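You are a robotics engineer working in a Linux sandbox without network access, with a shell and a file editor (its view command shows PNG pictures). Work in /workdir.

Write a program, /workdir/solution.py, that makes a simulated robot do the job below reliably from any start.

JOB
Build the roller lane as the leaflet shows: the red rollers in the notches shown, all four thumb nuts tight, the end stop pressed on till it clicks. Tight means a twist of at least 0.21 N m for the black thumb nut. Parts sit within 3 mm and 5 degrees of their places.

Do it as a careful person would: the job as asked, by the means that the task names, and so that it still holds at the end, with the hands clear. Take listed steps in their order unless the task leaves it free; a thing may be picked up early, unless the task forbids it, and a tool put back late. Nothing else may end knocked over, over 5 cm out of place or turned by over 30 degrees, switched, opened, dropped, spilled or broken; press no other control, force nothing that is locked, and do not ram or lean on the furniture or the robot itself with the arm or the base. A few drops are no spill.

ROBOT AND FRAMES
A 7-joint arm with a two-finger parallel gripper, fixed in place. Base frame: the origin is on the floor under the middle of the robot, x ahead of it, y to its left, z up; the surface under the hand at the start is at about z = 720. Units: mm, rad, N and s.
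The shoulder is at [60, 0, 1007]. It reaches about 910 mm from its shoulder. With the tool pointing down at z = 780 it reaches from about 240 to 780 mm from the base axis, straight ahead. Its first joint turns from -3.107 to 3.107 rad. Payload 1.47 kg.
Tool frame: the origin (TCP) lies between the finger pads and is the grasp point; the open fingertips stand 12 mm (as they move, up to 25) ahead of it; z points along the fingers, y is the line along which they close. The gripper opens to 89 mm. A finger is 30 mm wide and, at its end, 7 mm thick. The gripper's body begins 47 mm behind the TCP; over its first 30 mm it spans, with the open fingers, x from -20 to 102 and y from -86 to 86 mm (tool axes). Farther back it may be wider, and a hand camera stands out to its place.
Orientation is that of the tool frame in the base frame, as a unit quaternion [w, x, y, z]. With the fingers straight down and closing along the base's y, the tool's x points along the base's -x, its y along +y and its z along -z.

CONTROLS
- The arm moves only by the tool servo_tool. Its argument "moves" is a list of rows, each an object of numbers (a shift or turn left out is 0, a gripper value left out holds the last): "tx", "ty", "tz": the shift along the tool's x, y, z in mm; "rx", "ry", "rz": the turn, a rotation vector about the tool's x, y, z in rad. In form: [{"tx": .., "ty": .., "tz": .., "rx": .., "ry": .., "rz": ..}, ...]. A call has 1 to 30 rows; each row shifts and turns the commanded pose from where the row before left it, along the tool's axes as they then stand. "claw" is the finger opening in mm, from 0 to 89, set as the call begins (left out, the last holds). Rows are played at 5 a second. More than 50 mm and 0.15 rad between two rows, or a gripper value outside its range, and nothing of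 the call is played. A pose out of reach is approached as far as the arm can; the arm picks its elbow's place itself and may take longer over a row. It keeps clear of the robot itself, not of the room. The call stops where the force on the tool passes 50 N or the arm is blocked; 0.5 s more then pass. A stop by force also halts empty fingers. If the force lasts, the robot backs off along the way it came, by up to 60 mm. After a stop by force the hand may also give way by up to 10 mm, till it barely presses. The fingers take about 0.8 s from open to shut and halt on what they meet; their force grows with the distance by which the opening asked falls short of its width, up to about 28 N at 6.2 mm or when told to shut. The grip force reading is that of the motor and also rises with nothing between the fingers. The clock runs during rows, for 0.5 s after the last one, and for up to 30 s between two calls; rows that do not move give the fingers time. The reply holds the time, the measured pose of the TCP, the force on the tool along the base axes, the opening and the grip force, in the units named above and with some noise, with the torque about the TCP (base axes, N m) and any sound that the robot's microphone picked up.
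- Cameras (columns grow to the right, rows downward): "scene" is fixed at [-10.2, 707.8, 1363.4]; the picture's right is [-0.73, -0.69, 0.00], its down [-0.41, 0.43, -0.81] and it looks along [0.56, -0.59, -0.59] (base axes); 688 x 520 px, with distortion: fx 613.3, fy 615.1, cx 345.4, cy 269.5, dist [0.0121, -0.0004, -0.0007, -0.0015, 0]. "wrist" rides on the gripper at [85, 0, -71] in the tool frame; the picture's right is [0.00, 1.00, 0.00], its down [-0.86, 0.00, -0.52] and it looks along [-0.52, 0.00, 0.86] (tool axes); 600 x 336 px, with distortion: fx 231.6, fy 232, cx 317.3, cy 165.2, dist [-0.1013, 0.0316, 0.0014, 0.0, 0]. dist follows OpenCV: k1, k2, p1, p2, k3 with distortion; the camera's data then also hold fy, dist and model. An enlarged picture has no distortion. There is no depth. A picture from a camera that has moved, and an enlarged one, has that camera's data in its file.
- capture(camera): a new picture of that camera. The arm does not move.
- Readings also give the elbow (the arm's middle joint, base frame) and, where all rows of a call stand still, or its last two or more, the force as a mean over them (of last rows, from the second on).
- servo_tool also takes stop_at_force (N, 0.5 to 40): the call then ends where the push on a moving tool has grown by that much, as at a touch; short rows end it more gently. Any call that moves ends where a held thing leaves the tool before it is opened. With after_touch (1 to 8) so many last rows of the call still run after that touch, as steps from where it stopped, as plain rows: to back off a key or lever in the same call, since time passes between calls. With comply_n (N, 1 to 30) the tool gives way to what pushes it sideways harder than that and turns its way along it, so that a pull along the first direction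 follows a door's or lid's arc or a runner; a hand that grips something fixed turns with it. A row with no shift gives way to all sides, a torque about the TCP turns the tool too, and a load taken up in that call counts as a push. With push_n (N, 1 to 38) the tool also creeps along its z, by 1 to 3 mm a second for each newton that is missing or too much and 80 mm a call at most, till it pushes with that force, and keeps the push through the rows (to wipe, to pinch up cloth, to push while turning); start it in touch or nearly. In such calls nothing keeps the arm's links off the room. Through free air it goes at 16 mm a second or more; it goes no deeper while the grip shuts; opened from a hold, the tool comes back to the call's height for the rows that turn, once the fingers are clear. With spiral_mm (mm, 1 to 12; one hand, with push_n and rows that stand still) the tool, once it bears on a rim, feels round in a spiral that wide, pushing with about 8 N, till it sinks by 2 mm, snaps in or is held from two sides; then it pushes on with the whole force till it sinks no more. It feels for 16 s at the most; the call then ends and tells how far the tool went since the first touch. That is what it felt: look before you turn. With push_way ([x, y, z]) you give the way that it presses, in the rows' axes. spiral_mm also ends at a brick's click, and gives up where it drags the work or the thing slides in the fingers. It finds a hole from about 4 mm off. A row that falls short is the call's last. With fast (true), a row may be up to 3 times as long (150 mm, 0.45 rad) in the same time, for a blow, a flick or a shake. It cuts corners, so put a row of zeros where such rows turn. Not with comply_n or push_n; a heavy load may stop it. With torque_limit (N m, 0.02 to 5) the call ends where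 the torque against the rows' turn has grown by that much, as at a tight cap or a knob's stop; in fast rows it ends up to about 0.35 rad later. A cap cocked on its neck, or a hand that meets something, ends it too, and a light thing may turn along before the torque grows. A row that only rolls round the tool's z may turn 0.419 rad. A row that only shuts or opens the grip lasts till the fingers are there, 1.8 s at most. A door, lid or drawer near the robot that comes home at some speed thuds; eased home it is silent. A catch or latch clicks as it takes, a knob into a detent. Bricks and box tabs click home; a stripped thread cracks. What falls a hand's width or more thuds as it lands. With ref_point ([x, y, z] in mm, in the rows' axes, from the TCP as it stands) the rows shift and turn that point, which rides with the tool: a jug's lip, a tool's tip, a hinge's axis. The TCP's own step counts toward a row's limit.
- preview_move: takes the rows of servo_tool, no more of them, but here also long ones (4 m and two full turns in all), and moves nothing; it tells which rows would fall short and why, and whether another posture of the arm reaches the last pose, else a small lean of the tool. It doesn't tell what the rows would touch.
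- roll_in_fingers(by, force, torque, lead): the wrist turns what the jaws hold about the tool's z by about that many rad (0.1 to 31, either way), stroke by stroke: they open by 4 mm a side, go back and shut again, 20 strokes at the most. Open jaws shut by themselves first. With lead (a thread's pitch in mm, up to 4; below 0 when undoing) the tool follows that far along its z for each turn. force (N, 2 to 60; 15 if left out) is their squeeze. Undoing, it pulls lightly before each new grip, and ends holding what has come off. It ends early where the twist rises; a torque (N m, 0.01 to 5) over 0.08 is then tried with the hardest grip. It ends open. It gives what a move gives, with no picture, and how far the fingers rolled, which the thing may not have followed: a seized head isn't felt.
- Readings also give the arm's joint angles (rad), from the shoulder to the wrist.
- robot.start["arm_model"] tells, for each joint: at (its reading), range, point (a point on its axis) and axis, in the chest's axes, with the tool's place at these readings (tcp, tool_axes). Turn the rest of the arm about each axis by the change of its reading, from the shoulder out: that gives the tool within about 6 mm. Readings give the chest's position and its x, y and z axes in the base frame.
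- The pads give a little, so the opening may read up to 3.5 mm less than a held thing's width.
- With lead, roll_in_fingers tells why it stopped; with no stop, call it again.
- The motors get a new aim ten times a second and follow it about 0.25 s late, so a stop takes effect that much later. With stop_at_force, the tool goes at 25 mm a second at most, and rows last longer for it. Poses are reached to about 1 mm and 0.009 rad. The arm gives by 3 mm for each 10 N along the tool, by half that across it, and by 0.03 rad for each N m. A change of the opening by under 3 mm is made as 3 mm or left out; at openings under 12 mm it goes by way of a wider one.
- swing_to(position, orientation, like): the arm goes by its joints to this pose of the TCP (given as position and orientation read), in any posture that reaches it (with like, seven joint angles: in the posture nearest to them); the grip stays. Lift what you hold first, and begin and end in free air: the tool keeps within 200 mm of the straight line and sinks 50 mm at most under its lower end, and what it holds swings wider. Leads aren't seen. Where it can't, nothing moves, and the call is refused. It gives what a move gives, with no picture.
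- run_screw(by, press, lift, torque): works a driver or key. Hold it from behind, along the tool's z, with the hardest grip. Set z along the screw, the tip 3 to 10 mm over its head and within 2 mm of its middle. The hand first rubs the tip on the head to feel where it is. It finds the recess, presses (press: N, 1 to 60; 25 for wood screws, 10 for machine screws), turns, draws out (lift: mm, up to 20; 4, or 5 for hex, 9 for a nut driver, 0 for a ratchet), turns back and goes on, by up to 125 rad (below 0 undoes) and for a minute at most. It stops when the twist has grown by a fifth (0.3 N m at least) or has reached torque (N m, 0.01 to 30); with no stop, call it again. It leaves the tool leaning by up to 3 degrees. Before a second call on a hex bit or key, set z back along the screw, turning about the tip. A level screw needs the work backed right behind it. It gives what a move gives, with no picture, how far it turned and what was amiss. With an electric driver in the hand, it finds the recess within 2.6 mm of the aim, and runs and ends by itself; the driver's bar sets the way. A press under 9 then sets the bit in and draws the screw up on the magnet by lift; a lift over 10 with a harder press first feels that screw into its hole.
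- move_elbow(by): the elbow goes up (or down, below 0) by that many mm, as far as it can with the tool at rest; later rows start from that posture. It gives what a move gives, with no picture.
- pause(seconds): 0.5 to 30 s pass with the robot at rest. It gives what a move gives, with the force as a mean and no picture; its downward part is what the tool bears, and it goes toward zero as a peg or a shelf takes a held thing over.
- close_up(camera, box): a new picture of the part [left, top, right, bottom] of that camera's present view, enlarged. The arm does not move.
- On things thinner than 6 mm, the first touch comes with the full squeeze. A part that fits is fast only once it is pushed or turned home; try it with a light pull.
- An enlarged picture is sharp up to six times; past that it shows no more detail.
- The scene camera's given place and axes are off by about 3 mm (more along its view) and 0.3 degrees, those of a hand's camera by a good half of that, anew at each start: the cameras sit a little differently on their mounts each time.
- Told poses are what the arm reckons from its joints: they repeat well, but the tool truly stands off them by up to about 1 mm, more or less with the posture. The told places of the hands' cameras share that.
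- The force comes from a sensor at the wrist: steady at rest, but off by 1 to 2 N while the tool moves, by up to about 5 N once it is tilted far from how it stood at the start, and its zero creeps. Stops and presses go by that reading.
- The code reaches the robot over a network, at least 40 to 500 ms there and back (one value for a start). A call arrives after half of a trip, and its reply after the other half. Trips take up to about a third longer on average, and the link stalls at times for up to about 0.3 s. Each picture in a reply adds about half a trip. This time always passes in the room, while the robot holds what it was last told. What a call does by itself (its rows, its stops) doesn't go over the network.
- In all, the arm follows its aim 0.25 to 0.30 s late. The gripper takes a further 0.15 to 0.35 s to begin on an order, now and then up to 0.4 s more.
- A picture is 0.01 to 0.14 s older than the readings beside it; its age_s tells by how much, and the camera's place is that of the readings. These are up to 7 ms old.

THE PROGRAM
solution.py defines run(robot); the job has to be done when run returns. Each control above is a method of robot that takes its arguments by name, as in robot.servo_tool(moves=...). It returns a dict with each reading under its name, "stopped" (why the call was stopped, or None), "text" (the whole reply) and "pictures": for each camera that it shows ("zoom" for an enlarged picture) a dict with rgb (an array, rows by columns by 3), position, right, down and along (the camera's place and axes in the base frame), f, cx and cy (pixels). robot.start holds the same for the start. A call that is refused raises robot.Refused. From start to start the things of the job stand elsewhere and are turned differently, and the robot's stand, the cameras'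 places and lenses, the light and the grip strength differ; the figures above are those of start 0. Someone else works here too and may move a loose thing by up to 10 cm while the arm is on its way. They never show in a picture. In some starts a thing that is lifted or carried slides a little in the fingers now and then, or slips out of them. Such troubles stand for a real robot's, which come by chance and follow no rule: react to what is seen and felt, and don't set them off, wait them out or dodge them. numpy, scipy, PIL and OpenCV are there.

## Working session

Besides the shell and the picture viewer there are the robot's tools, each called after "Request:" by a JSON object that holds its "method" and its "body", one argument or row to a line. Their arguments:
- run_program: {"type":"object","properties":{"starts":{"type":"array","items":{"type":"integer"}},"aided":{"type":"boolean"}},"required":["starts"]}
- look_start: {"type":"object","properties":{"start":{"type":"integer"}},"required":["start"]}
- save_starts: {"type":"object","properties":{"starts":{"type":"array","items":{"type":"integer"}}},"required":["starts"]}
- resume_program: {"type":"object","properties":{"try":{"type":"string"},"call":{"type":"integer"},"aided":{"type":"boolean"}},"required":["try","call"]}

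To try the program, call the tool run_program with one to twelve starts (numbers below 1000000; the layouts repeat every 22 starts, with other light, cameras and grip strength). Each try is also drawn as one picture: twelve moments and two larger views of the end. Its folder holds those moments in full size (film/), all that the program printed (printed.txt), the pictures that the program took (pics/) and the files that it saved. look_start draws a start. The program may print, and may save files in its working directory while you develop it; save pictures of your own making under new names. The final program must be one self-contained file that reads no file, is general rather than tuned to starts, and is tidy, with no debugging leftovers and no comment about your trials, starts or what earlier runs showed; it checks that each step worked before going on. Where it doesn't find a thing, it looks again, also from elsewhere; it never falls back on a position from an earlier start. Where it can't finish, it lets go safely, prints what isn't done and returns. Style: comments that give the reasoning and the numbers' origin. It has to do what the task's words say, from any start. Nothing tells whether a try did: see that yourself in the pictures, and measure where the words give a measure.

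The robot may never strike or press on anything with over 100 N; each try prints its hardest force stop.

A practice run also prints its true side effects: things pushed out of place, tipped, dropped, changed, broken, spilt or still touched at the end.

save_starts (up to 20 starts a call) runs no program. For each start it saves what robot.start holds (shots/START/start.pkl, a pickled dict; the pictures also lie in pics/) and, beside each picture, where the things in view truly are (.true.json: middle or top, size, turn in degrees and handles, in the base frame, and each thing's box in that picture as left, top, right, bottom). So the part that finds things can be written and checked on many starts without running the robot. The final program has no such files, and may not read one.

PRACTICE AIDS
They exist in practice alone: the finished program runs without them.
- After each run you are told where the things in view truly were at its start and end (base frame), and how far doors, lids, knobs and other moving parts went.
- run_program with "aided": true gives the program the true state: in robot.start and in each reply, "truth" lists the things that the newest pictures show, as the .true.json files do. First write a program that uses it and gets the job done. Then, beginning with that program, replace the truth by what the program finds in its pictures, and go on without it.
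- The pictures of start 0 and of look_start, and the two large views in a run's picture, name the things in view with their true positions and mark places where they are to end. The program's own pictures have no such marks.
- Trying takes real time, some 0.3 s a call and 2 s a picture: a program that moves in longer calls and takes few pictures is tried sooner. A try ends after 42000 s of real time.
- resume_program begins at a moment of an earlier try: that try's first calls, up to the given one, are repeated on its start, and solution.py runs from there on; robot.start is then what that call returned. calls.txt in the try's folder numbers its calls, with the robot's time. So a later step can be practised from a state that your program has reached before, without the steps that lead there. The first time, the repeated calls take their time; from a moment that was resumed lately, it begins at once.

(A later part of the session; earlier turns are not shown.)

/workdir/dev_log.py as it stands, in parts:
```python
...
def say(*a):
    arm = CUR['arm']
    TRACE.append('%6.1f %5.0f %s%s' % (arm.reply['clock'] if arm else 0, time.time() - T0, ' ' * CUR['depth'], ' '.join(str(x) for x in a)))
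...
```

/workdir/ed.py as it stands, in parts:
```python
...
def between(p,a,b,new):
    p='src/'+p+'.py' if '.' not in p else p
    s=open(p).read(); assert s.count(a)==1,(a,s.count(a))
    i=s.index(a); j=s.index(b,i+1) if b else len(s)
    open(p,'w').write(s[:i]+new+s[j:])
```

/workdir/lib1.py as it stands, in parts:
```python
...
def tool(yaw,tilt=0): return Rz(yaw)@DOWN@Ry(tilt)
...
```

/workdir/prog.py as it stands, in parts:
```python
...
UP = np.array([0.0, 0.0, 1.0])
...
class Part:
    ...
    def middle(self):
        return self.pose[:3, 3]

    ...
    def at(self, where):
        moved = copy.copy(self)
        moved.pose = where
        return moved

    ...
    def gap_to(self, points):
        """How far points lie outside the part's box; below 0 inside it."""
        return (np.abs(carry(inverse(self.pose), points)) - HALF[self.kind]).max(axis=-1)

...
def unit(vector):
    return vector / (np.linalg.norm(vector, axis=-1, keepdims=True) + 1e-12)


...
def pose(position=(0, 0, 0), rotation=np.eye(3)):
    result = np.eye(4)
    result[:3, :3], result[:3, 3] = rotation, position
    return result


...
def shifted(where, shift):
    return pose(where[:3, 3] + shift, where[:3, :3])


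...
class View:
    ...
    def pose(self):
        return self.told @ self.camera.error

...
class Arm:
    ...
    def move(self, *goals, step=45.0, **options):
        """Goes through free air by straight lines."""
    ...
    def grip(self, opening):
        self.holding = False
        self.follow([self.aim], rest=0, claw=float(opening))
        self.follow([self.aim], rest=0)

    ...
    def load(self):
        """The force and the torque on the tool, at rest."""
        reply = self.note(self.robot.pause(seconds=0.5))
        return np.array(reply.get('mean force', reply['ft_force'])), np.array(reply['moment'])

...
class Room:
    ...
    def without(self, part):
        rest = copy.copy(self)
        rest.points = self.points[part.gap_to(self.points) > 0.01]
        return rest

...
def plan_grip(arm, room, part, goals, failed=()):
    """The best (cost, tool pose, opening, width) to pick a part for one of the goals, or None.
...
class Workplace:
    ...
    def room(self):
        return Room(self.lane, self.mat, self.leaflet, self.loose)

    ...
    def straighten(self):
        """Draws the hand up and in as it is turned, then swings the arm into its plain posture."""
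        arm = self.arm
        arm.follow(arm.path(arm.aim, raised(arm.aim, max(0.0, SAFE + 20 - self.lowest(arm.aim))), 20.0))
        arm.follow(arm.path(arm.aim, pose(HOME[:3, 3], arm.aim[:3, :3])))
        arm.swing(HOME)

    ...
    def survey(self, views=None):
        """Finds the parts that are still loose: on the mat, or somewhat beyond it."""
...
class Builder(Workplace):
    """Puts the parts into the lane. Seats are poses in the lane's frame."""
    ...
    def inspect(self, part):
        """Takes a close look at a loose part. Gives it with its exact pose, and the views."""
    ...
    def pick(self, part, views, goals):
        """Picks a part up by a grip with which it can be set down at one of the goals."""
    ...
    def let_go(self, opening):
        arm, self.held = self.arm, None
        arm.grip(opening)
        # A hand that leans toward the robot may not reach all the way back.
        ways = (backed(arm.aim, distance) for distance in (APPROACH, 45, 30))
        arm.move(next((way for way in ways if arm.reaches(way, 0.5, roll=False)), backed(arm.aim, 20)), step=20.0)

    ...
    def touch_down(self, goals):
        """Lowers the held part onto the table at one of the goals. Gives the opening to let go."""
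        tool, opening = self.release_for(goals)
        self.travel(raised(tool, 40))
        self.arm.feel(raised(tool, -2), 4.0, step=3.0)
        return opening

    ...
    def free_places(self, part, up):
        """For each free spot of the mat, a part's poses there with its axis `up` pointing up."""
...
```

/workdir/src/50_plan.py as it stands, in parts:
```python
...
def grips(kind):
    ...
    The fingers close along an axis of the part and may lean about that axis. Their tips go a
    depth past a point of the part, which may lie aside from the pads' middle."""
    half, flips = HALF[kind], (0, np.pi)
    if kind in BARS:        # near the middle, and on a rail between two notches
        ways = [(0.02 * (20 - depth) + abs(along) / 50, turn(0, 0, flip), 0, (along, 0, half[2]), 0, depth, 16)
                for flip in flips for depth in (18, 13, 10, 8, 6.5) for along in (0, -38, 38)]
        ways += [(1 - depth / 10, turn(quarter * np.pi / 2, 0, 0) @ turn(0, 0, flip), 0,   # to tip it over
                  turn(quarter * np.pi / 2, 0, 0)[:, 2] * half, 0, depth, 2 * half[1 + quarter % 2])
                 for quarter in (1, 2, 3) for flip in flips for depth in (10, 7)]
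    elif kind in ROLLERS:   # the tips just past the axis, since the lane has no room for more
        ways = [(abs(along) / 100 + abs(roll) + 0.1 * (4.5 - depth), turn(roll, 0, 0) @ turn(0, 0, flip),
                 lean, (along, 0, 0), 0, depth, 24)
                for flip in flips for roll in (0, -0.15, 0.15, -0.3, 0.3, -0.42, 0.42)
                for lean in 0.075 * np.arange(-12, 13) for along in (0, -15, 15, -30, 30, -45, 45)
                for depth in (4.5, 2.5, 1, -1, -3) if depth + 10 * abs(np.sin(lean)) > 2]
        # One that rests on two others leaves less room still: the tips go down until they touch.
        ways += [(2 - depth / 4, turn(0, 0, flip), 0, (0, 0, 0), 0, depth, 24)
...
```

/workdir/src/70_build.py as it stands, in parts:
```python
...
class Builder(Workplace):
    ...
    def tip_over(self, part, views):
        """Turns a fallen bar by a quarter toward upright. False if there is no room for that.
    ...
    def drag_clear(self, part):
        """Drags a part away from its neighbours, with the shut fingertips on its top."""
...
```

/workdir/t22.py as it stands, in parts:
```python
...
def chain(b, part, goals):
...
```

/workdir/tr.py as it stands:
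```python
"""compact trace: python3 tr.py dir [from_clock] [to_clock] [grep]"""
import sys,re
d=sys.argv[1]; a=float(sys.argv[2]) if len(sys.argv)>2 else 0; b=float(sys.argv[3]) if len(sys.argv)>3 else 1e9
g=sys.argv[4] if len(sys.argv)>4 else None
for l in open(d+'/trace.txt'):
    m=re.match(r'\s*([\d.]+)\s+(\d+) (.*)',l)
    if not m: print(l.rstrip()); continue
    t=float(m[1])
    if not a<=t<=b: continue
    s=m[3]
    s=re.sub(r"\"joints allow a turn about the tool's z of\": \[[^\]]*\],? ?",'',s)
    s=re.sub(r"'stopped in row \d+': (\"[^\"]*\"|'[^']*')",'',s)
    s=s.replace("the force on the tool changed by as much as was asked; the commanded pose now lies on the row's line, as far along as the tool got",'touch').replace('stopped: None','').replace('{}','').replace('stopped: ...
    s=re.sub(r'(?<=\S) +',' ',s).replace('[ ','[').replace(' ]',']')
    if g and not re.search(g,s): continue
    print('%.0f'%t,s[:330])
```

```bash
cd /workdir && cat dev_log.py; python3 tr.py runs/028_start33 0 400 | head -80 | cut -c1-260; head -30 runs/028_start33/joints.txt | cut -c1-240
```

```text
# ---- development only ----
import pickle, time, traceback, sys
np.set_printoptions(precision=2, suppress=True, linewidth=220)
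LOG, TRACE, T0 = [], [], time.time()
CUR = {'arm': None, 'depth': 0, 'job': None}
def say(*a):
    arm = CUR['arm']
    TRACE.append('%6.1f %5.0f %s%s' % (arm.reply['clock'] if arm else 0, time.time() - T0, ' ' * CUR['depth'], ' '.join(str(x) for x in a)))
def pp(w):
    return '%s %s' % (w[:3, 3], 1000 * turn_vector(w[:3, :3]).round(4))
_vi = View.__init__
def _view_init(self, picture, camera, tool=None, opening=None):
    _vi(self, picture, camera, tool, opening)
    self.picture, self.opening_, self.index = picture, opening, None
View.__init__ = _view_init
_av = Arm.view
def _arm_view(self, points=None):
    v = _av(self, points)
    if v.index is None:
        v.index = len(LOG)
        pic = dict(v.picture); pic['rgb'] = cv2.imencode('.jpg', pic['rgb'], [cv2.IMWRITE_JPEG_QUALITY, 95, cv2.IMWRITE_JPEG_SAMPLING_FACTOR, cv2.IMWRITE_JPEG_SAMPLING_FACTOR_444])[1]
        f = sys._getframe(1); tags = []
        while f and len(tags) < 3:
            if f.f_code.co_name not in ('view', '_arm_view', '<listcomp>', '<lambda>', '<genexpr>', 'wrapped', 'look'): tags.append(f.f_code.co_name)
            f = f.f_back
        job = CUR['job']
        LOG.append(dict(pic=pic, tool=v.tool, opening=v.opening_, error=self.camera.error.copy(), gains=self.camera.gains, tag='<'.join(tags), clock=self.reply['clock'], fits=[],
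                        held=job and job.held and (job.held.kind, job.held.pose)))
    return v
Arm.view = _arm_view
def pack(p):
    return (p.kind, p.pose.copy(), p.quality, [(b.kind, b.pose) for b in getattr(p, 'built', [])])
def _wrap_fit(name):
    inner = globals()[name]
    def wrapped(views, start, *a, **k):
        r = inner(views, start, *a, **k)
        caller = sys._getframe(1).f_code.co_name
        if caller not in ('<genexpr>', 'refind_lane', 'find_parts', 'part_at', 'read_panel', 'find_plate'):
            s = start if name == 'fit' else start[0]
            d = inverse(s.pose) @ r.pose
            say('fit', caller, r.kind, 'views', [v.index for v in views], 'q %.2f' % r.quality, np.array([support([v], r) for v in views]), 'moved', d[:3, 3], (1000 * turn_vector(d[:3, :3])).round(1))
            for v in views:
                if v.index is not None: LOG[v.index]['fits'].append(pack(r) + (caller, s.pose))
        return r
    globals()[name] = wrapped
_wrap_fit('fit'); _wrap_fit('best_fit')
def _wrap(cls, name, after=None):
    inner = getattr(cls, name)
    def wrapped(self, *a, **k):
        CUR['job'] = self
        if name in ('install', 'recover', 'centre_rollers'):
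            self.in_recover = name == 'recover'; STATES[CALLS[0]] = freeze(self)
        say(name, *[x if isinstance(x, str) else '%s %s tilt %.2f q %.2f' % (x.kind, carry(inverse(self.lane.pose), x.middle), np.arccos(np.clip(x.pose[2, 2], -1, 1)), x.quality) if isinstance(x, Part) else x[:3, 3] if isinstance(x, np.ndarray) and x.shape == (4, 4) else '' for x in a], 'call', CALLS[0])
        CUR['depth'] += 1
        try:
            r = inner(self, *a, **k)
            if after: after(self, r)
            return r
        except Setback as e:
            if not hasattr(e, 'said'): e.said = True; say('!! SETBACK', e)
            raise
        finally: CUR['depth'] -= 1
    setattr(cls, name, wrapped)
def _loose(self, r):
    say('loose', '; '.join('%s %s %.2f' % (p.kind, carry(inverse(self.lane.pose), p.middle).round(), p.quality) for p in self.loose))
def _held(self, r):
    say('held', self.held.pose[:3, 3], 'x', self.held.pose[:3, 0].round(3), 'z', self.held.pose[:3, 2].round(3), 'open', self.arm.opening, 'lean', yaw_and_lean(self.arm.tool)[1], 'joints', np.array(self.arm.reply['joint angles']), 'model roll %.2f' % self.arm.posture(self.arm.tool).roll)
for n, f in (('survey', _loose), ('calibrate', lambda s, r: say('lane', pp(s.lane.pose), 'cam', pp(s.arm.camera.error))), ('measure_lane', None), ('read_leaflet', lambda s, r: say(r))):
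    _wrap(Workplace, n, f)
_wrap(Workplace, 'straighten'); _wrap(Workplace, 'refind_lane')
for n, f in (('install', None), ('inspect', None), ('pick', _held), ('measure_hold', _held), ('lower', lambda s, r: say('->', r)), ('tighten', None), ('press', None), ('recover', None), ('set_down', None), ('stopover', lambda s, r: say('->', len(r), r and (carry(inverse(s.lane.pose), r[0][:3, 3]), r[0][2, :3]))), ('drag_clear', None), ('tip_over', lambda s, r: say('->', r)), ('right_way_up', lambda s, r: say(r.pose[:3, 2])), ('confirm', None), ('centre_rollers', None), ('slide', None)):
    if hasattr(Builder, n): _wrap(Builder, n, f)
CALLS, JOINTS, STATES = [0], [], {}
def freeze(o):
    if isinstance(o, (Spy,)): return None
    if type(o).__name__ in ('Builder', 'Arm', 'Camera', 'Part', 'Lane'):
        d = dict(o.__dict__)
        if 'lens' in d: d['lens'] = dict(d['lens'], rgb=d['lens']['rgb'].shape)
        if 'reply' in d: d['reply'] = {k: v for k, v in d['reply'].items() if k in ('clock', 'joint angles', 'stopped')}
        return {'__cls': type(o).__name__, 'd': {k: freeze(v) for k, v in d.items()}}
    if isinstance(o, (list, tuple)): return type(o)(freeze(v) for v in o)
    if isinstance(o, dict): return {k: freeze(v) for k, v in o.items()}
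    if isinstance(o, np.ndarray): return {'__arr': o.tolist()}
    if isinstance(o, np.generic): return o.item()
    return o
def thaw(o):
    if isinstance(o, dict) and '__cls' in o:
        x = object.__new__(globals()[o['__cls']]); x.__dict__.update({k: thaw(v) for k, v in o['d'].items()})
        if hasattr(x, 'lens'): x.lens['rgb'] = np.zeros(x.lens['rgb'], np.uint8); x.gains = x.gains.astype(np.float32)
        return x
    if isinstance(o, dict) and '__arr' in o: return np.array(o['__arr'])
    if isinstance(o, (list, tuple)): return type(o)(thaw(v) for v in o)
    if isinstance(o, dict): return {k: thaw(v) for k, v in o.items()}
    return o
class Spy:
    def __init__(self, robot): self._r = robot; self.start = robot.start; self.Refused = robot.Refused
    def __getattr__(self, name):
        def call(**k):
            CALLS[0] += 1
            r = getattr(self._r, name)(**k)
            if 'joint angles' in r and name not in ('capture', 'close_up'):
                JOINTS.append('%d %.1f %s %s %s j %s elbow %s' % (CALLS[0], r['clock'], name, r['position'], r['orientation'], r['joint angles'], r['elbow']))
            for l in r['text'].split('\n'):
                if 'short' in l or 'reach' in l: say('. SHORT', CALLS[0], l[:200], r.get('joint angles'))
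            if name in ('roll_in_fingers', 'pause') or r.get('stopped') or 'stop_at_force' in k or 'push_n' in k or r.get('sound') or 'sound' in r['text'] or 'hear' in r['text']:
                extra = {x: r[x] for x in r if x not in KNOWN}
                say('.', name, {x: k[x] for x in k if x != 'moves'}, 'pos', r.get('position'), 'F', r.get('ft_force'), 'M', r.get('moment'), 'op', r.get('opening'), 'stopped:', r.get('stopped'), extra or '')
            return r
        return call
KNOWN = {'clock', 'position', 'orientation', 'ft_force', 'moment', 'opening', 'grasp_force', 'joint angles', 'elbow', 'chest position', 'chest axes', 'stopped', 'text', 'pictures', 'truth'}
_ai = Arm.__init__
def _arm_init(self, robot):
    _ai(self, robot); CUR['arm'] = self
Arm.__init__ = _arm_init
_as = Arm.settle
def _settle(self, goal, *a, **k):
    c = CALLS[0]; _as(self, goal, *a, **k)
    say('settle calls', CALLS[0] - c, 'miss', self.tool[:3, 3] - goal[:3, 3], (1000 * turn_vector(self.tool[:3, :3] @ goal[:3, :3].T)).round(1))
Arm.settle = _settle
def save_log():
    pickle.dump(LOG, open('views.pkl', 'wb'))
    pickle.dump(STATES, open('states.pkl', 'wb'))
    open('joints.txt', 'w').write('\n'.join(JOINTS) + '\n')
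    open('trace.txt', 'w').write('\n'.join(TRACE) + '\n')
_prepare = Builder.prepare
def _prep0(self):
    self.todo = _prepare(self); return self.todo
Builder.prepare = _prep0
_run = run
def run(robot):
    try:
        _run(Spy(robot))
    except Exception:
        say(traceback.format_exc()); print(traceback.format_exc()[-900:])
    finally:
        say('end'); print('calls', CALLS[0], 'real', int(time.time() - T0))
        save_log()
324 . pause {'seconds': 0.5} pos [552.7, -170.9, 850.5] F [0.4, -0.3, 0.7] M [0.05, 0.05, -0.02] op 25.5 {'mean force': [0.37, -0.39, 0.66]}
325 install rail [0. 71. 14.] call 147
325  inspect rail [0.14 104.91 2.83] tilt 1.57 q 1.00 call 147
332   fit inspect rail views [0, 1] q 0.97 [0.94 1.] moved [-0.07 1.2 -0.04] [3.4 -3.1 -2.1]
332  stopover rail [0.06 104.88 1.62] tilt 1.56 q 0.97 call 151
332   -> 0 []
332  tip_over rail [0.06 104.88 1.62] tilt 1.56 q 0.97 call 151
332   pick rail [0.06 104.88 1.62] tilt 1.56 q 0.97 call 151
334    fit pick rail views [0, 1, 2] q 0.98 [0.98 1. 0.97] moved [-0.08 -0.4 -0.22] [-0.4 0.8 -3.6]
335    . feel{ 5.0} pos [520.3, -31.2, 760.5] F [0.5, -0.4, 0.7] M [0.04, 0.07, -0.01] op 43.5 
344    held [0.24 0. 26.59] x [-1. -0. 0.] z [-0. 1. 0.] open 28.0 lean [0. 0.01 0.] joints [-0.57 0.27 0.5 2.26 -0.21 0.66 1.65] model roll 1.50
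346   . feel{ 4.0} pos [494.0, -31.7, 762.8] F [0.6, -0.1, -1.5] M [0.02, -0.17, -0.01] op 28.0 row 15: touch 
359   -> True
359  !! SETBACK it had fallen over
359 recover call 166
361  straighten call 167
366  measure_lane call 170
380   fit measure_lane lane views [3, 4, 5, 6] q 0.95 [1. 1. 0.97 0.86] moved [0.82 0.01 -0.] [0. 0. -0.3]
380   fit measure_lane lane views [3, 4, 5, 6] q 0.91 [0.79 1. 0.99 0.89] moved [1.07 0. -0.] [0. 0. -0.1]
380  survey call 178
400   loose guide [-1. 237. 3.] 1.00; guide [-1. 197. 3.] 1.00; rail [-2. 148. 3.] 0.99; stop [392. -53. 24.] 0.97; nut [-139. -137. -4.] 0.94; nut [-248. -123. -3.] 0.92; red [-340. 61. 7.] 0.88; white [-341. 9. 5.] 0.85; white [338. 113. 7.] 0.82; nut [323. 
400 install rail [0. 71. 14.] call 192
400  inspect rail [-1.7 147.69 3.26] tilt 1.56 q 0.99 call 192
147 325.2 pause [552.7, -170.9, 850.5] [0.001, -0.707, 0.707, -0.001] j [-0.747, 0.34, 0.442, 1.995, -0.192, 0.843, 1.372] elbow [179.9, -80.9, 1267.1]
148 328.3 servo_tool [573.0, 206.4, 842.7] [0.001, -0.707, 0.707, -0.001] j [-0.136, 0.485, 0.585, 1.857, -0.339, 0.897, 2.18] elbow [237.9, 4.9, 1245.9]
150 331.5 servo_tool [465.0, -154.0, 844.8] [0.001, -0.707, 0.707, -0.001] j [-0.745, 0.07, 0.382, 2.351, -0.038, 0.724, 1.236] elbow [124.0, -31.9, 1296.0]
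152 334.3 servo_tool [519.7, -30.8, 819.2] [0.002, 0.709, -0.705, -0.003] j [-0.606, 0.237, 0.543, 2.253, -0.188, 0.7, 1.635] elbow [167.9, -41.8, 1281.0]
154 335.3 servo_tool [520.6, -31.3, 815.0] [0.002, 0.709, -0.705, -0.003] j [-0.602, 0.25, 0.538, 2.251, -0.197, 0.689, 1.642] elbow [170.8, -43.9, 1280.0]
155 338.8 servo_tool [520.3, -31.2, 760.5] [0.002, 0.709, -0.705, -0.003] j [-0.536, 0.386, 0.454, 2.264, -0.316, 0.557, 1.724] elbow [204.1, -59.0, 1261.0]
156 340.8 servo_tool [519.9, -31.1, 760.5] [0.002, 0.709, -0.705, -0.003] j [-0.538, 0.384, 0.456, 2.264, -0.314, 0.559, 1.724] elbow [204.1, -59.0, 1261.0]
157 341.6 servo_tool [520.0, -31.1, 760.5] [0.002, 0.709, -0.705, -0.003] j [-0.536, 0.384, 0.454, 2.264, -0.314, 0.559, 1.724] elbow [204.1, -59.0, 1261.0]
158 343.6 servo_tool [520.0, -30.7, 805.0] [0.002, 0.709, -0.705, -0.003] j [-0.572, 0.269, 0.504, 2.26, -0.209, 0.663, 1.649] elbow [176.0, -45.2, 1277.1]
159 346.4 servo_tool [494.4, -31.7, 803.2] [0.175, 0.686, -0.685, -0.175] j [-0.485, 0.557, 0.492, 1.834, -0.258, 1.33, 1.703] elbow [242.9, -68.8, 1231.0]
160 350.3 servo_tool [494.0, -31.7, 762.8] [0.175, 0.686, -0.685, -0.175] j [-0.463, 0.632, 0.457, 1.845, -0.286, 1.248, 1.719] elbow [259.1, -72.9, 1215.9]
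161 351.6 servo_tool [494.1, -31.7, 762.8] [0.175, 0.686, -0.685, -0.175] j [-0.461, 0.632, 0.457, 1.843, -0.286, 1.248, 1.719] elbow [259.1, -72.9, 1215.9]
162 352.4 servo_tool [493.9, -31.7, 762.7] [0.175, 0.686, -0.685, -0.175] j [-0.461, 0.632, 0.457, 1.845, -0.286, 1.248, 1.719] elbow [259.1, -72.9, 1215.9]
163 355.3 servo_tool [517.7, -31.8, 769.0] [0.175, 0.686, -0.685, -0.175] j [-0.429, 0.684, 0.445, 1.728, -0.288, 1.309, 1.716] elbow [270.9, -72.1, 1203.9]
164 356.4 servo_tool [517.6, -31.8, 769.1] [0.175, 0.686, -0.685, -0.175] j [-0.429, 0.684, 0.445, 1.728, -0.288, 1.309, 1.716] elbow [270.9, -72.1, 1203.9]
165 357.2 servo_tool [517.6, -31.8, 769.0] [0.175, 0.686, -0.685, -0.175] j [-0.429, 0.684, 0.445, 1.728, -0.288, 1.309, 1.716] elbow [270.9, -72.1, 1203.9]
166 359.1 servo_tool [546.6, -32.0, 821.9] [0.175, 0.686, -0.685, -0.175] j [-0.393, 0.682, 0.442, 1.555, -0.26, 1.475, 1.693] elbow [273.1, -64.0, 1205.1]
167 360.6 servo_tool [546.5, -31.5, 841.8] [0.175, 0.686, -0.685, -0.175] j [-0.391, 0.653, 0.445, 1.539, -0.246, 1.515, 1.686] elbow [268.0, -61.1, 1210.9]
168 361.8 servo_tool [546.0, -31.5, 862.0] [0.175, 0.686, -0.685, -0.175] j [-0.391, 0.625, 0.445, 1.522, -0.234, 1.557, 1.677] elbow [263.1, -59.0, 1217.0]
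169 363.8 servo_tool [479.4, 0.7, 1050.3] [0.175, 0.686, -0.685, -0.175] j [-0.426, 0.269, 0.51, 1.484, -0.087, 1.922, 1.662] elbow [181.9, -26.8, 1277.0]
170 366.5 swing_to [480.0, 0.0, 1049.5] [0.0, 0.985, 0.001, 0.175] j [-0.009, -0.469, 0.007, 2.37, 0.005, 0.888, -0.007] elbow [-26.1, 1.0, 1291.9]
171 370.7 servo_tool [553.1, 108.2, 850.5] [-0.002, 0.709, 0.705, -0.001] j [0.169, 0.265, 0.047, 2.063, -0.014, 0.819, -1.34] elbow [184.9, 24.1, 1276.1]
173 374.1 servo_tool [552.5, -301.8, 850.6] [-0.001, 0.708, 0.706, -0.001] j [-0.412, 0.487, -0.159, 1.735, 0.093, 0.929, -2.176] elbow [224.1, -81.0, 1242.0]
175 376.3 servo_tool [694.5, -302.5, 850.2] [-0.002, 0.708, 0.706, -0.001] j [-0.384, 1.023, -0.138, 0.826, 0.122, 1.304, -2.056] elbow [314.0, -110.8, 1114.8]
177 379.7 servo_tool [695.9, 107.6, 850.6] [-0.001, 0.708, 0.706, -0.001] j [0.213, 0.716, -0.066, 1.356, 0.051, 1.073, -1.428] elbow [287.1, 46.0, 1193.9]
179 381.5 servo_tool [695.8, 107.6, 850.7] [-0.001, 0.708, 0.706, -0.001] j [0.213, 0.716, -0.066, 1.356, 0.051, 1.073, -1.428] elbow [287.1, 46.0, 1193.9]
180 382.5 servo_tool [695.8, 107.6, 850.7] [-0.001, 0.708, 0.706, -0.001] j [0.213, 0.716, -0.066, 1.356, 0.051, 1.073, -1.428] elbow [287.1, 46.0, 1193.9]
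181 386.7 servo_tool [595.0, 223.1, 970.1] [-0.07, 0.985, -0.002, 0.158] j [0.625, 0.141, -0.239, 1.986, 0.066, 0.674, 0.353] elbow [142.1, 43.0, 1290.1]
183 389.5 servo_tool [585.8, -61.3, 970.3] [0.022, 0.985, -0.001, 0.174] j [0.339, -0.03, -0.452, 2.185, -0.028, 0.632, -0.093] elbow [104.0, -8.8, 1301.0]
185 392.2 servo_tool [599.6, -352.5, 968.4] [0.098, 0.985, 0.001, 0.143] j [-0.024, 0.422, -0.648, 1.693, 0.354, 0.777, -0.799] elbow [217.0, -36.1, 1257.1]
```

```bash
cd /workdir && cat resume.py | head -30; cat build.py; python3 - <<'E'
import json,glob
f=sorted(glob.glob('shots/*/pics/*true.json'))[0]
d=json.load(open(f)); print(f); print(json.dumps(d)[:1500])
E
grep -n "Reuse\|def " dev_collect.py | head
```

```text
"""python3 resume.py dir call [extra dev file] : builds solution.py that goes on from a saved state"""
import sys,pickle,subprocess
d,call=sys.argv[1],int(sys.argv[2])
S=pickle.load(open(d+'/states.pkl','rb'))[call]
open('dev_resume.py','w').write('''
STATE = %r
CALLS[0] = %d
def _init(self, robot):
    self.__dict__.update(thaw(STATE).__dict__)
    self.arm.robot = robot; CUR['arm'] = self.arm
    self.arm.__dict__.setdefault('snapped', False)
    self.arm.note(robot.pause(seconds=0.5))
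    for k, v in DEFAULTS.items(): self.__dict__.setdefault(k, v)
Builder.__init__ = _init
DEFAULTS = {'failed': [], 'doubtful': [], 'surveys': 1}
Builder.prepare = lambda self: self.todo
if STATE['d'].get('in_recover'):
    def _prep(self):
        self.recover(); return self.todo
    Builder.prepare = _prep
''' % (S,call))
subprocess.run(['python3','build.py','dev_log.py','dev_resume.py']+sys.argv[3:])
import sys,glob
src=''.join(open(f).read() for f in sorted(glob.glob('src/*.py')))
open('prog.py','w').write(src)
extra=''.join(open(f).read() for f in sys.argv[1:])
open('solution.py','w').write(src+extra)
shots/0/pics/000_scene.true.json
{"time_s": 0.0, "things": [{"name": "notched rail", "centre": [459.0, 20.0, 740.0], "size": [440.0, 16.0, 28.0], "yaw": -90.0, "tilt": 0, "foot_top_z": [726.0, 754.0], "box": [330, 225, 501, 357]}, {"name": "yellow guide", "centre": [377.0, 20.0, 734.0], "size": [440.0, 16.0, 16.0], "yaw": -90.0, "tilt": 0, "foot_top_z": [726.0, 742.0], "box": [372, 246, 539, 385]}, {"name": "notched rail", "centre": [418.0, 20.0, 740.0], "size": [440.0, 16.0, 28.0], "yaw": -90.0, "tilt": 0, "foot_top_z": [726.0, 754.0], "box": [350, 232, 520, 370]}, {"name": "yellow guide", "centre": [300.0, -44.0, 728.0], "size": [440.0, 16.0, 16.0], "yaw": -92.0, "tilt": 0, "foot_top_z": [720.0, 736.0], "box": [438, 253, 599, 389]}, {"name": "white roller", "centre": [461.0, 360.0, 738.0], "size": [154.0, 24.0, 24.0], "yaw": -90.0, "tilt": 2, "foot_top_z": [726.0, 750.0], "box": [225, 361, 313, 426]}, {"name": "red brake roller", "centre": [513.0, -320.0, 738.0], "size": [154.0, 24.0, 24.0], "yaw": -90.0, "tilt": 2, "foot_top_z": [726.0, 750.0], "box": [483, 185, 525, 216]}, {"name": "white roller", "centre": [357.0, 360.0, 738.0], "size": [154.0, 24.0, 24.0], "yaw":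 -90.0, "tilt": 2, "foot_top_z": [726.0, 750.0], "box": [278, 399, 367, 474]}, {"name": "white roller", "centre": [408.0, -357.0, 738.0], "size": [154.0, 24.0, 24.0], "yaw": 99.0, "tilt": 7, "foot_top_z": [724.0, 753.0], "box": [545, 194, 575, 229]}, {"name": "red brake roller", "centre": [513.0, 360.0, 738.0], "size": [154.0, 24.0, 24.0], "yaw
1:def run(robot):
8:        def look(target, yaw, dist, off, lean=(0, 0, 0), half=None):
```

```bash
cd /workdir && cp dev_x.py dev_x_old.py && cat > dev_x.py <<'E'
def truth(self, tag):
    r = self.arm.robot.capture(camera='wrist')
    t = r['truth']; t = t['things'] if isinstance(t, dict) else t
    t = [x for x in t if x['name'] in ('notched rail', 'yellow guide')]
    x = min(t, key=lambda x: np.linalg.norm(np.array(x['centre']) - self.arm.tool[:3, 3]))
    say('T', tag, x['centre'], 'yaw', x['yaw'], 'tilt', x['tilt'], x['foot_top_z'], 'tcp', self.arm.tool[:3, 3], 'op', self.arm.opening, 'F', self.arm.reply['ft_force'])
def _tip(self, part, views, lean=0.5, extra=3):
    arm, lying = self.arm, np.round(part.pose[2, :3]) * (0, 1, 1)
    up = np.cos(lean) * lying + np.sin(lean) * (UP if lying[1] else np.array([0, 1.0, 0]))
    ways = [(plan_grip(arm, self.room(), part, places), places)
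            for places in self.free_places(part, unit(up))]
    ways = [(grip[0], places) for grip, places in ways if grip]
    places = min(ways, key=lambda way: way[0])[1]
    self.pick(part, views, places)
    truth(self, 'picked')
    self.touch_down(places)
    truth(self, 'down')
    arm.grip(self.width + extra)
    truth(self, 'open')
    back = -unit(arm.aim[:3, 2] * (1, 1, 0))
    for i in range(8):
        arm.move(shifted(arm.aim, 3 * (back + UP / 4)), step=3.0)
        truth(self, 'draw %d' % i)
    self.let_go(self.width + 10)
    truth(self, 'gone')
def _prep2(self):
    part, views = self.inspect([p for p in self.loose if p.fallen][0])
    _tip(self, part, views)
    return []
Builder.prepare = _prep2
E
python3 resume.py runs/026_start33 146 dev_x.py
```

```text
(no output)
```

Request:
{"method": "resume_program", "body": {
  "try": "026_start33",
  "call": 146,
  "aided": true
}}

```text
start 33: the program ran to its end; ended at 376 s after 43 calls; force stops 0; side effects: none; picture: runs/029_start33/film.png
truly, at the start (base frame, mm): notched rail middle [509.0, -30.0, 740.0], turned -90.0 degrees; yellow guide middle [427.0, -30.0, 734.0], turned -90.0 degrees; notched rail middle [468.0, -30.0, 740.0], turned -90.0 degrees; yellow guide middle [387.0, -30.0, 734.0], turned -90.0 degrees; white roller middle [511.0, 310.0, 738.0], turned -90.0 degrees; red brake roller middle [563.0, -370.0, 738.0], turned -90.0 degrees; white roller middle [407.0, 310.0, 738.0], turned -90.0 degrees; white roller middle [459.0, -370.0, 738.0], turned -90.0 degrees; red brake roller middle [563.0, 310.0, 738.0], turned -90.0 degrees; white roller middle [615.0, -370.0, 738.0], turned -90.0 degrees; white roller middle [459.0, 310.0, 738.0],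 turned -90.0 degrees; white roller middle [511.0, -370.0, 738.0], turned -90.0 degrees; white roller middle [615.0, 310.0, 738.0], turned -90.0 degrees; white roller middle [407.0, -370.0, 738.0], turned -90.0 degrees; black thumb nut middle [694.0, 239.0, 734.0], turned -138.0 degrees; black thumb nut middle [665.0, 294.0, 734.0], turned -126.0 degrees
truly, at the end (base frame, mm): notched rail middle [477.0, -30.0, 734.0], turned -90.0 degrees; yellow guide middle [427.0, -30.0, 734.0], turned -90.0 degrees; notched rail middle [696.0, -31.0, 746.0], turned -90.0 degrees; yellow guide middle [387.0, -30.0, 734.0], turned -90.0 degrees; white roller middle [511.0, 310.0, 738.0], turned -90.0 degrees; red brake roller middle [563.0, -370.0, 738.0], turned -90.0 degrees; white roller middle [407.0, 310.0, 738.0], turned -90.0 degrees; white roller middle [459.0, -370.0, 738.0], turned -90.0 degrees; red brake roller middle [563.0, 310.0, 738.0], turned -90.0 degrees; white roller middle [615.0, -370.0, 738.0], turned -90.0 degrees; white roller middle [459.0, 310.0, 738.0], turned -90.0 degrees; white roller middle [511.0, -370.0, 738.0], turned -90.0 degrees; white roller middle [615.0, 310.0, 738.0], turned -90.0 degrees; white roller middle [407.0, -370.0, 738.0], turned -90.0 degrees; black thumb nut middle [694.0, 239.0, 734.0], turned -138.0 degrees; black thumb nut middle [665.0, 294.0, 734.0], turned -126.0 degrees
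The lane is built.
calls 189 real 71
```

```bash
cd /workdir && grep " T \|feel\|stop_at" runs/029_start33/trace.txt | cut -c1-220
```

```text
 334.8    14  . servo_tool {'stop_at_force': 5.0} pos [519.9, -31.6, 760.1] F [0.6, -0.4, 0.6] M [0.04, 0.08, -0.02] op 43.5 stopped: None {"joints allow a turn about the tool's z of": [2.269, -5.236]}
 343.0    28 T picked [520.0, -31.0, 778.0] yaw -90.0 tilt 90 [770.0, 787.0] tcp [520.  -31.8 804.5] op 28.0 F [0.4, -0.2, -4.3]
 345.8    37 . servo_tool {'stop_at_force': 4.0} pos [494.9, -31.6, 762.5] F [-0.4, 0.4, 1.1] M [0.02, -0.08, 0.0] op 28.0 stopped: None {"joints allow a turn about the tool's z of": [1.571, -5.236]}
 349.3    38 T down [482.0, -30.0, 740.0] yaw -90.0 tilt 62 [726.0, 753.0] tcp [494.9 -31.6 762.5] op 28.0 F [-0.4, 0.4, 1.1]
 352.0    45 T open [477.0, -30.0, 734.0] yaw -90.0 tilt 90 [726.0, 742.0] tcp [494.9 -31.6 762.5] op 30.8 F [0.4, 0.0, 1.6]
 353.6    47 T draw 0 [477.0, -30.0, 734.0] yaw -90.0 tilt 90 [726.0, 742.0] tcp [497.1 -31.4 762.3] op 30.8 F [0.3, 0.1, 1.6]
 355.1    49 T draw 1 [477.0, -30.0, 734.0] yaw -90.0 tilt 90 [726.0, 742.0] tcp [500.  -31.4 762.5] op 30.8 F [0.4, 0.2, 1.6]
 356.6    51 T draw 2 [477.0, -30.0, 734.0] yaw -90.0 tilt 90 [726.0, 742.0] tcp [502.5 -31.6 763.8] op 30.8 F [0.3, 0.1, 1.5]
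 358.2    53 T draw 3 [477.0, -30.0, 734.0] yaw -90.0 tilt 90 [726.0, 742.0] tcp [506.3 -31.3 764.8] op 30.8 F [0.2, 0.1, 1.6]
 359.7    55 T draw 4 [477.0, -30.0, 734.0] yaw -90.0 tilt 90 [726.0, 742.0] tcp [508.6 -31.5 764.7] op 30.8 F [0.5, -0.2, 1.7]
 361.3    57 T draw 5 [477.0, -30.0, 734.0] yaw -90.0 tilt 90 [726.0, 742.0] tcp [511.5 -31.2 765.8] op 30.8 F [0.3, 0.0, 1.6]
 362.9    59 T draw 6 [477.0, -30.0, 734.0] yaw -90.0 tilt 90 [726.0, 742.0] tcp [514.5 -31.4 766.7] op 30.8 F [0.3, 0.1, 1.8]
 364.4    61 T draw 7 [477.0, -30.0, 734.0] yaw -90.0 tilt 90 [726.0, 742.0] tcp [517.4 -31.4 766.8] op 30.8 F [0.5, 0.1, 1.8]
 368.2    65 T gone [477.0, -30.0, 734.0] yaw -90.0 tilt 90 [726.0, 742.0] tcp [545.8 -31.2 820. ] op 37.5 F [0.5, 0.1, 1.6]
```

```bash
cd /workdir && python3 - <<'E'
s=open('dev_x.py').read()
a=s.index("    arm.grip(self.width + extra)"); b=s.index("def _prep2")
s=s[:a]+'''    back = -unit(arm.aim[:3, 2] * (1, 1, 0))
    arm.grip(self.width + 0.8)
    truth(self, 'open')
    for i in range(2):
        arm.move(shifted(arm.aim, 3 * back), step=3.0)
        truth(self, 'draw %d' % i)
    arm.grip(self.width + 4.5)
    truth(self, 'open2')
    for i in range(5):
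        arm.move(shifted(arm.aim, 3 * (back + UP / 4)), step=3.0)
        truth(self, 'draw %d' % i)
    self.let_go(self.width + 10)
    truth(self, 'gone')
'''+s[b:]
s=s.replace('lean=0.5','lean=0.66')
open('dev_x.py','w').write(s)
E
python3 resume.py runs/026_start33 146 dev_x.py
```

```text
(no output)
```

Request:
{"method": "resume_program", "body": {
  "try": "026_start33",
  "call": 146,
  "aided": true
}}

```text
start 33: the program ran to its end; ended at 376 s after 44 calls; force stops 0; side effects: none; picture: runs/030_start33/film.png
truly, at the start (base frame, mm): notched rail middle [509.0, -30.0, 740.0], turned -90.0 degrees; yellow guide middle [427.0, -30.0, 734.0], turned -90.0 degrees; notched rail middle [468.0, -30.0, 740.0], turned -90.0 degrees; yellow guide middle [387.0, -30.0, 734.0], turned -90.0 degrees; white roller middle [511.0, 310.0, 738.0], turned -90.0 degrees; red brake roller middle [563.0, -370.0, 738.0], turned -90.0 degrees; white roller middle [407.0, 310.0, 738.0], turned -90.0 degrees; white roller middle [459.0, -370.0, 738.0], turned -90.0 degrees; red brake roller middle [563.0, 310.0, 738.0], turned -90.0 degrees; white roller middle [615.0, -370.0, 738.0], turned -90.0 degrees; white roller middle [459.0, 310.0, 738.0], turned -90.0 degrees; white roller middle [511.0, -370.0, 738.0], turned -90.0 degrees; white roller middle [615.0, 310.0, 738.0], turned -90.0 degrees; white roller middle [407.0, -370.0, 738.0], turned -90.0 degrees; black thumb nut middle [694.0, 239.0, 734.0], turned -138.0 degrees; black thumb nut middle [665.0, 294.0, 734.0], turned -126.0 degrees
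truly, at the end (base frame, mm): notched rail middle [500.0, -30.0, 734.0], turned -90.0 degrees; yellow guide middle [427.0, -30.0, 734.0], turned -90.0 degrees; notched rail middle [696.0, -31.0, 746.0], turned -90.0 degrees; yellow guide middle [387.0, -30.0, 734.0], turned -90.0 degrees; white roller middle [511.0, 310.0, 738.0], turned -90.0 degrees; red brake roller middle [563.0, -370.0, 738.0], turned -90.0 degrees; white roller middle [407.0, 310.0, 738.0], turned -90.0 degrees; white roller middle [459.0, -370.0, 738.0], turned -90.0 degrees; red brake roller middle [563.0, 310.0, 738.0], turned -90.0 degrees; white roller middle [615.0, -370.0, 738.0], turned -90.0 degrees; white roller middle [459.0, 310.0, 738.0], turned -90.0 degrees; white roller middle [511.0, -370.0, 738.0], turned -90.0 degrees; white roller middle [615.0, 310.0, 738.0], turned -90.0 degrees; white roller middle [407.0, -370.0, 738.0], turned -90.0 degrees; black thumb nut middle [694.0, 239.0, 734.0], turned -138.0 degrees; black thumb nut middle [665.0, 294.0, 734.0], turned -126.0 degrees
The lane is built.
calls 190 real 117
```

```bash
cd /workdir && grep " T \|feel\|stop_at\|held\|Error" $(ls -d runs/* | tail -1)/trace.txt | cut -c1-200
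```

```text
 335.3    14  . servo_tool {'stop_at_force': 5.0} pos [520.2, -31.5, 760.0] F [0.7, -0.4, 0.8] M [0.06, 0.1, -0.01] op 43.5 stopped: None {"joints allow a turn about the tool's z of": [2.269, -5.236]}
 343.1    26  held [ 0.06  0.   25.95] x [-1. -0.  0.] z [-0.  1. -0.] open 28.0 lean [0.   0.01 0.  ] joints [-0.58  0.27  0.51  2.26 -0.21  0.66  1.65] model roll 1.49
 343.1    27 T picked [519.0, -30.0, 779.0] yaw -90.0 tilt 90 [771.0, 787.0] tcp [519.2 -31.4 804.9] op 28.0 F [0.6, -0.2, -4.4]
 345.5    40 . servo_tool {'stop_at_force': 4.0} pos [523.1, -31.2, 761.2] F [0.4, 0.6, -1.1] M [0.01, -0.22, 0.04] op 28.0 stopped: stopped in row 15: the force on the tool changed by as much as was 
 349.6    41 T down [507.0, -30.0, 741.0] yaw -90.0 tilt 53 [726.0, 756.0] tcp [523.1 -31.2 761.2] op 28.0 F [0.4, 0.6, -1.1]
 352.0    47 T open [500.0, -30.0, 734.0] yaw -90.0 tilt 90 [726.0, 742.0] tcp [523.  -31.3 761.4] op 29.2 F [0.3, 0.3, 2.2]
 353.3    49 T draw 0 [500.0, -30.0, 734.0] yaw -90.0 tilt 90 [726.0, 742.0] tcp [525.6 -31.5 761.3] op 29.2 F [0.1, 0.0, 2.0]
 354.7    53 T draw 1 [500.0, -30.0, 734.0] yaw -90.0 tilt 90 [726.0, 742.0] tcp [529.3 -31.2 761.7] op 28.8 F [-0.2, 0.3, 2.5]
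 357.0    64 T open2 [500.0, -30.0, 734.0] yaw -90.0 tilt 90 [726.0, 742.0] tcp [528.7 -31.3 761.5] op 31.5 F [-0.6, 0.3, 4.5]
 358.5    71 T draw 0 [500.0, -30.0, 734.0] yaw -90.0 tilt 90 [726.0, 742.0] tcp [530.7 -31.3 761.5] op 31.5 F [-2.1, 0.3, 2.8]
 360.1    78 T draw 1 [500.0, -30.0, 734.0] yaw -90.0 tilt 90 [726.0, 742.0] tcp [535.3 -31.8 763.3] op 31.5 F [0.0, 0.2, 4.7]
 361.6    85 T draw 2 [500.0, -30.0, 734.0] yaw -90.0 tilt 90 [726.0, 742.0] tcp [538.  -31.8 763.2] op 31.5 F [-0.7, -0.6, 3.3]
 363.2    92 T draw 3 [500.0, -30.0, 734.0] yaw -90.0 tilt 90 [726.0, 742.0] tcp [540.8 -31.2 764.7] op 31.5 F [-0.1, 0.9, 3.6]
 364.7    99 T draw 4 [500.0, -30.0, 734.0] yaw -90.0 tilt 90 [726.0, 742.0] tcp [543.9 -31.6 764.7] op 32.0 F [0.4, -0.6, 3.5]
 368.5   110 T gone [500.0, -30.0, 734.0] yaw -90.0 tilt 90 [726.0, 742.0] tcp [580.8 -31.5 811.9] op 38.0 F [0.4, 0.3, 1.9]
```

```bash
cd /workdir && python3 - <<'E'
s=open('dev_x.py').read()
a=s.index("    arm.grip(self.width + 0.8)"); b=s.index("def _prep2")
s=s[:a]+'''    arm.holding = False
    arm.move(shifted(arm.aim, 32 * back), step=8.0, claw=float(self.width + 4.5))
    truth(self, 'drawn')
    for i in range(3):
        arm.move(shifted(arm.aim, 4 * (back + UP / 2)), step=3.0)
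        truth(self, 'draw %d' % i)
    self.let_go(self.width + 10)
    truth(self, 'gone')
'''+s[b:]
s=s.replace('lean=0.66','lean=0.75')
open('dev_x.py','w').write(s)
E
sed -i 's/for depth in (10, 7)\]/for depth in (7, 5)]/' src/50_plan.py
python3 resume.py runs/026_start33 146 dev_x.py
```

```text
(no output)
```

Request:
{"method": "resume_program", "body": {
  "try": "026_start33",
  "call": 146,
  "aided": true
}}

```text
start 33: the program ran to its end; ended at 368 s after 32 calls; force stops 0; side effects: none; picture: runs/031_start33/film.png
truly, at the start (base frame, mm): notched rail middle [509.0, -30.0, 740.0], turned -90.0 degrees; yellow guide middle [427.0, -30.0, 734.0], turned -90.0 degrees; notched rail middle [468.0, -30.0, 740.0], turned -90.0 degrees; yellow guide middle [387.0, -30.0, 734.0], turned -90.0 degrees; white roller middle [511.0, 310.0, 738.0], turned -90.0 degrees; red brake roller middle [563.0, -370.0, 738.0], turned -90.0 degrees; white roller middle [407.0, 310.0, 738.0], turned -90.0 degrees; white roller middle [459.0, -370.0, 738.0], turned -90.0 degrees; red brake roller middle [563.0, 310.0, 738.0], turned -90.0 degrees; white roller middle [615.0, -370.0, 738.0], turned -90.0 degrees; white roller middle [459.0, 310.0, 738.0], turned -90.0 degrees; white roller middle [511.0, -370.0, 738.0], turned -90.0 degrees; white roller middle [615.0, 310.0, 738.0], turned -90.0 degrees; white roller middle [407.0, -370.0, 738.0], turned -90.0 degrees; black thumb nut middle [694.0, 239.0, 734.0], turned -138.0 degrees; black thumb nut middle [665.0, 294.0, 734.0], turned -126.0 degrees
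truly, at the end (base frame, mm): notched rail middle [534.0, -30.0, 740.0], turned -90.0 degrees; yellow guide middle [427.0, -30.0, 734.0], turned -90.0 degrees; notched rail middle [707.0, -31.0, 746.0], turned -90.0 degrees; yellow guide middle [387.0, -30.0, 734.0], turned -90.0 degrees; white roller middle [511.0, 310.0, 738.0], turned -90.0 degrees; red brake roller middle [563.0, -370.0, 738.0], turned -90.0 degrees; white roller middle [407.0, 310.0, 738.0], turned -90.0 degrees; white roller middle [459.0, -370.0, 738.0], turned -90.0 degrees; red brake roller middle [563.0, 310.0, 738.0], turned -90.0 degrees; white roller middle [615.0, -370.0, 738.0], turned -90.0 degrees; white roller middle [459.0, 310.0, 738.0], turned -90.0 degrees; white roller middle [511.0, -370.0, 738.0], turned -90.0 degrees; white roller middle [615.0, 310.0, 738.0], turned -90.0 degrees; white roller middle [407.0, -370.0, 738.0], turned -90.0 degrees; black thumb nut middle [694.0, 239.0, 734.0], turned -138.0 degrees; black thumb nut middle [665.0, 294.0, 734.0], turned -126.0 degrees
The lane is built.
calls 178 real 76
```

```bash
cd /workdir && grep " T \|feel\|stop_at\|held\|Error" $(ls -d runs/* | tail -1)/trace.txt | cut -c1-200
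```

```text
 334.9    12  . servo_tool {'stop_at_force': 5.0} pos [519.8, -31.4, 760.0] F [0.7, -0.2, 0.8] M [0.02, 0.1, -0.01] op 43.5 stopped: None {"joints allow a turn about the tool's z of": [2.269, -5.236]}
 343.1    26  held [-0.11 -0.   26.24] x [-1.  0.  0.] z [0. 1. 0.] open 28.0 lean [0.   0.01 0.  ] joints [-0.58  0.27  0.52  2.26 -0.21  0.66  1.65] model roll 1.49
 343.1    26 T picked [520.0, -31.0, 779.0] yaw -90.0 tilt 90 [771.0, 787.0] tcp [519.5 -32.  804.7] op 28.0 F [0.6, -0.2, -4.3]
 345.6    37 . servo_tool {'stop_at_force': 4.0} pos [524.4, -31.4, 760.5] F [0.4, 0.1, -1.1] M [-0.01, -0.26, 0.04] op 28.0 stopped: stopped in row 15: the force on the tool changed by as much as was
 349.4    38 T down [507.0, -30.0, 741.0] yaw -90.0 tilt 48 [726.0, 757.0] tcp [524.4 -31.4 760.5] op 28.0 F [0.4, 0.1, -1.1]
 351.4    47 T drawn [533.0, -30.0, 740.0] yaw -90.0 tilt 0 [726.0, 754.0] tcp [556.9 -31.5 761.4] op 32.8 F [-0.3, -0.2, 4.8]
 352.9    53 T draw 0 [534.0, -30.0, 740.0] yaw -90.0 tilt 0 [726.0, 754.0] tcp [560.4 -31.4 763.2] op 32.5 F [-0.5, 0.4, 4.7]
 354.4    59 T draw 1 [534.0, -30.0, 740.0] yaw -90.0 tilt 0 [726.0, 754.0] tcp [564.5 -32.1 765. ] op 32.5 F [0.1, 0.0, 4.0]
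 356.0    63 T draw 2 [534.0, -30.0, 740.0] yaw -90.0 tilt 0 [726.0, 754.0] tcp [568.7 -31.9 766. ] op 32.8 F [0.2, 0.5, 2.2]
 359.4    71 T gone [534.0, -30.0, 740.0] yaw -90.0 tilt 0 [726.0, 754.0] tcp [589.2 -31.7 788.1] op 37.5 F [0.2, 0.3, 2.3]
```

```bash
cd /workdir && python3 - <<'E'
from ed import *
between('70_build','    def tip_over(','    def drag_clear(','''    def tip_over(self, part, views):
        """Turns a fallen bar by a quarter toward upright. False if there is no room for that.

        It can be rolled onto an edge by 43 degrees before a finger meets the mat, but a rail
        balances only at 60, and falls back between jaws that open at rest. So they open while
        the hand draws it along: the mat holds its edge back and the upper finger tips it."""
        arm, room, lying = self.arm, self.room(), np.round(part.pose[2, :3]) * (0, 1, 1)
        up = np.cos(0.75) * lying + np.sin(0.75) * (UP if lying[1] else np.array([0, 1.0, 0]))
        ways = []
        for place in itertools.chain(*self.free_places(part, unit(up))):
            draw = 32 * unit(place[:3, :3] @ lying * (1, 1, 0))
            if part.at(shifted(place, draw)).gap_to(room.without(part).points).min() > 12:
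                grips = [plan_grip(arm, room, part, [shifted(place, share * draw)]) for share in (0, 1)]
                if all(grips):
                    ways.append((grips[0][0] + grips[1][0], place, draw))
        if ways:
            _, place, draw = min(ways, key=lambda way: way[0])
            self.pick(part, views, [place])
            self.touch_down([place])
            self.held, arm.holding = None, False
            arm.move(shifted(arm.aim, draw), step=8.0, claw=self.width + 4.5)
            self.let_go(self.width + 10)
        return bool(ways)

''')
E
grep -n "def tip_over" -B2 -A26 src/70_build.py | head -40; cat ed.py
```

```text
228-        return []
229-
230:    def tip_over(self, part, views):
231-        """Turns a fallen bar by a quarter toward upright. False if there is no room for that.
232-
233-        It can be rolled onto an edge by 43 degrees before a finger meets the mat, but a rail
234-        balances only at 60, and falls back between jaws that open at rest. So they open while
235-        the hand draws it along: the mat holds its edge back and the upper finger tips it."""
236-        arm, room, lying = self.arm, self.room(), np.round(part.pose[2, :3]) * (0, 1, 1)
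237-        up = np.cos(0.75) * lying + np.sin(0.75) * (UP if lying[1] else np.array([0, 1.0, 0]))
238-        ways = []
239-        for place in itertools.chain(*self.free_places(part, unit(up))):
240-            draw = 32 * unit(place[:3, :3] @ lying * (1, 1, 0))
241-            if part.at(shifted(place, draw)).gap_to(room.without(part).points).min() > 12:
242-                grips = [plan_grip(arm, room, part, [shifted(place, share * draw)]) for share in (0, 1)]
243-                if all(grips):
244-                    ways.append((grips[0][0] + grips[1][0], place, draw))
245-        if ways:
246-            _, place, draw = min(ways, key=lambda way: way[0])
247-            self.pick(part, views, [place])
248-            self.touch_down([place])
249-            self.held, arm.holding = None, False
250-            arm.move(shifted(arm.aim, draw), step=8.0, claw=self.width + 4.5)
251-            self.let_go(self.width + 10)
252-        return bool(ways)
253-
254-    def drag_clear(self, part):
255-        """Drags a part away from its neighbours, with the shut fingertips on its top."""
256-        arm, room = self.arm, self.room().without(part)
def sub(p,*pairs):
    p='src/'+p+'.py' if '.' not in p else p
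    s=open(p).read()
    for a,b in pairs:
        assert s.count(a)==1,(p,a,s.count(a))
        s=s.replace(a,b)
    open(p,'w').write(s)
def between(p,a,b,new):
    p='src/'+p+'.py' if '.' not in p else p
    s=open(p).read(); assert s.count(a)==1,(a,s.count(a))
    i=s.index(a); j=s.index(b,i+1) if b else len(s)
    open(p,'w').write(s[:i]+new+s[j:])
```

```bash
cd /workdir && cat > dev_x.py <<'E'
def truth(self, tag):
    r = self.arm.robot.capture(camera='wrist')
    t = r['truth']; t = t['things'] if isinstance(t, dict) else t
    t = [x for x in t if x['name'] in ('notched rail', 'yellow guide')]
    say('T', tag, [(x['name'][:3], x['centre'][0], x['yaw'], x['tilt']) for x in t])
def _prep2(self):
    for kind in ('rail',) * 6 + ('guide',) * 4:
        parts = [p for p in self.loose if p.kind == kind]
        part = max(parts, key=lambda p: p.fallen + p.middle[0] / 1000)
        part, views = self.inspect(part)
        say('T before', kind, part.fallen, part.pose[2, :3])
        t = time.time()
        r = self.tip_over(part, views)
        self.straighten()
        truth(self, '%s %d s' % (r, time.time() - t))
        self.survey()
    return []
Builder.prepare = _prep2
E
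python3 resume.py runs/026_start33 146 dev_x.py
```

```text
(no output)
```

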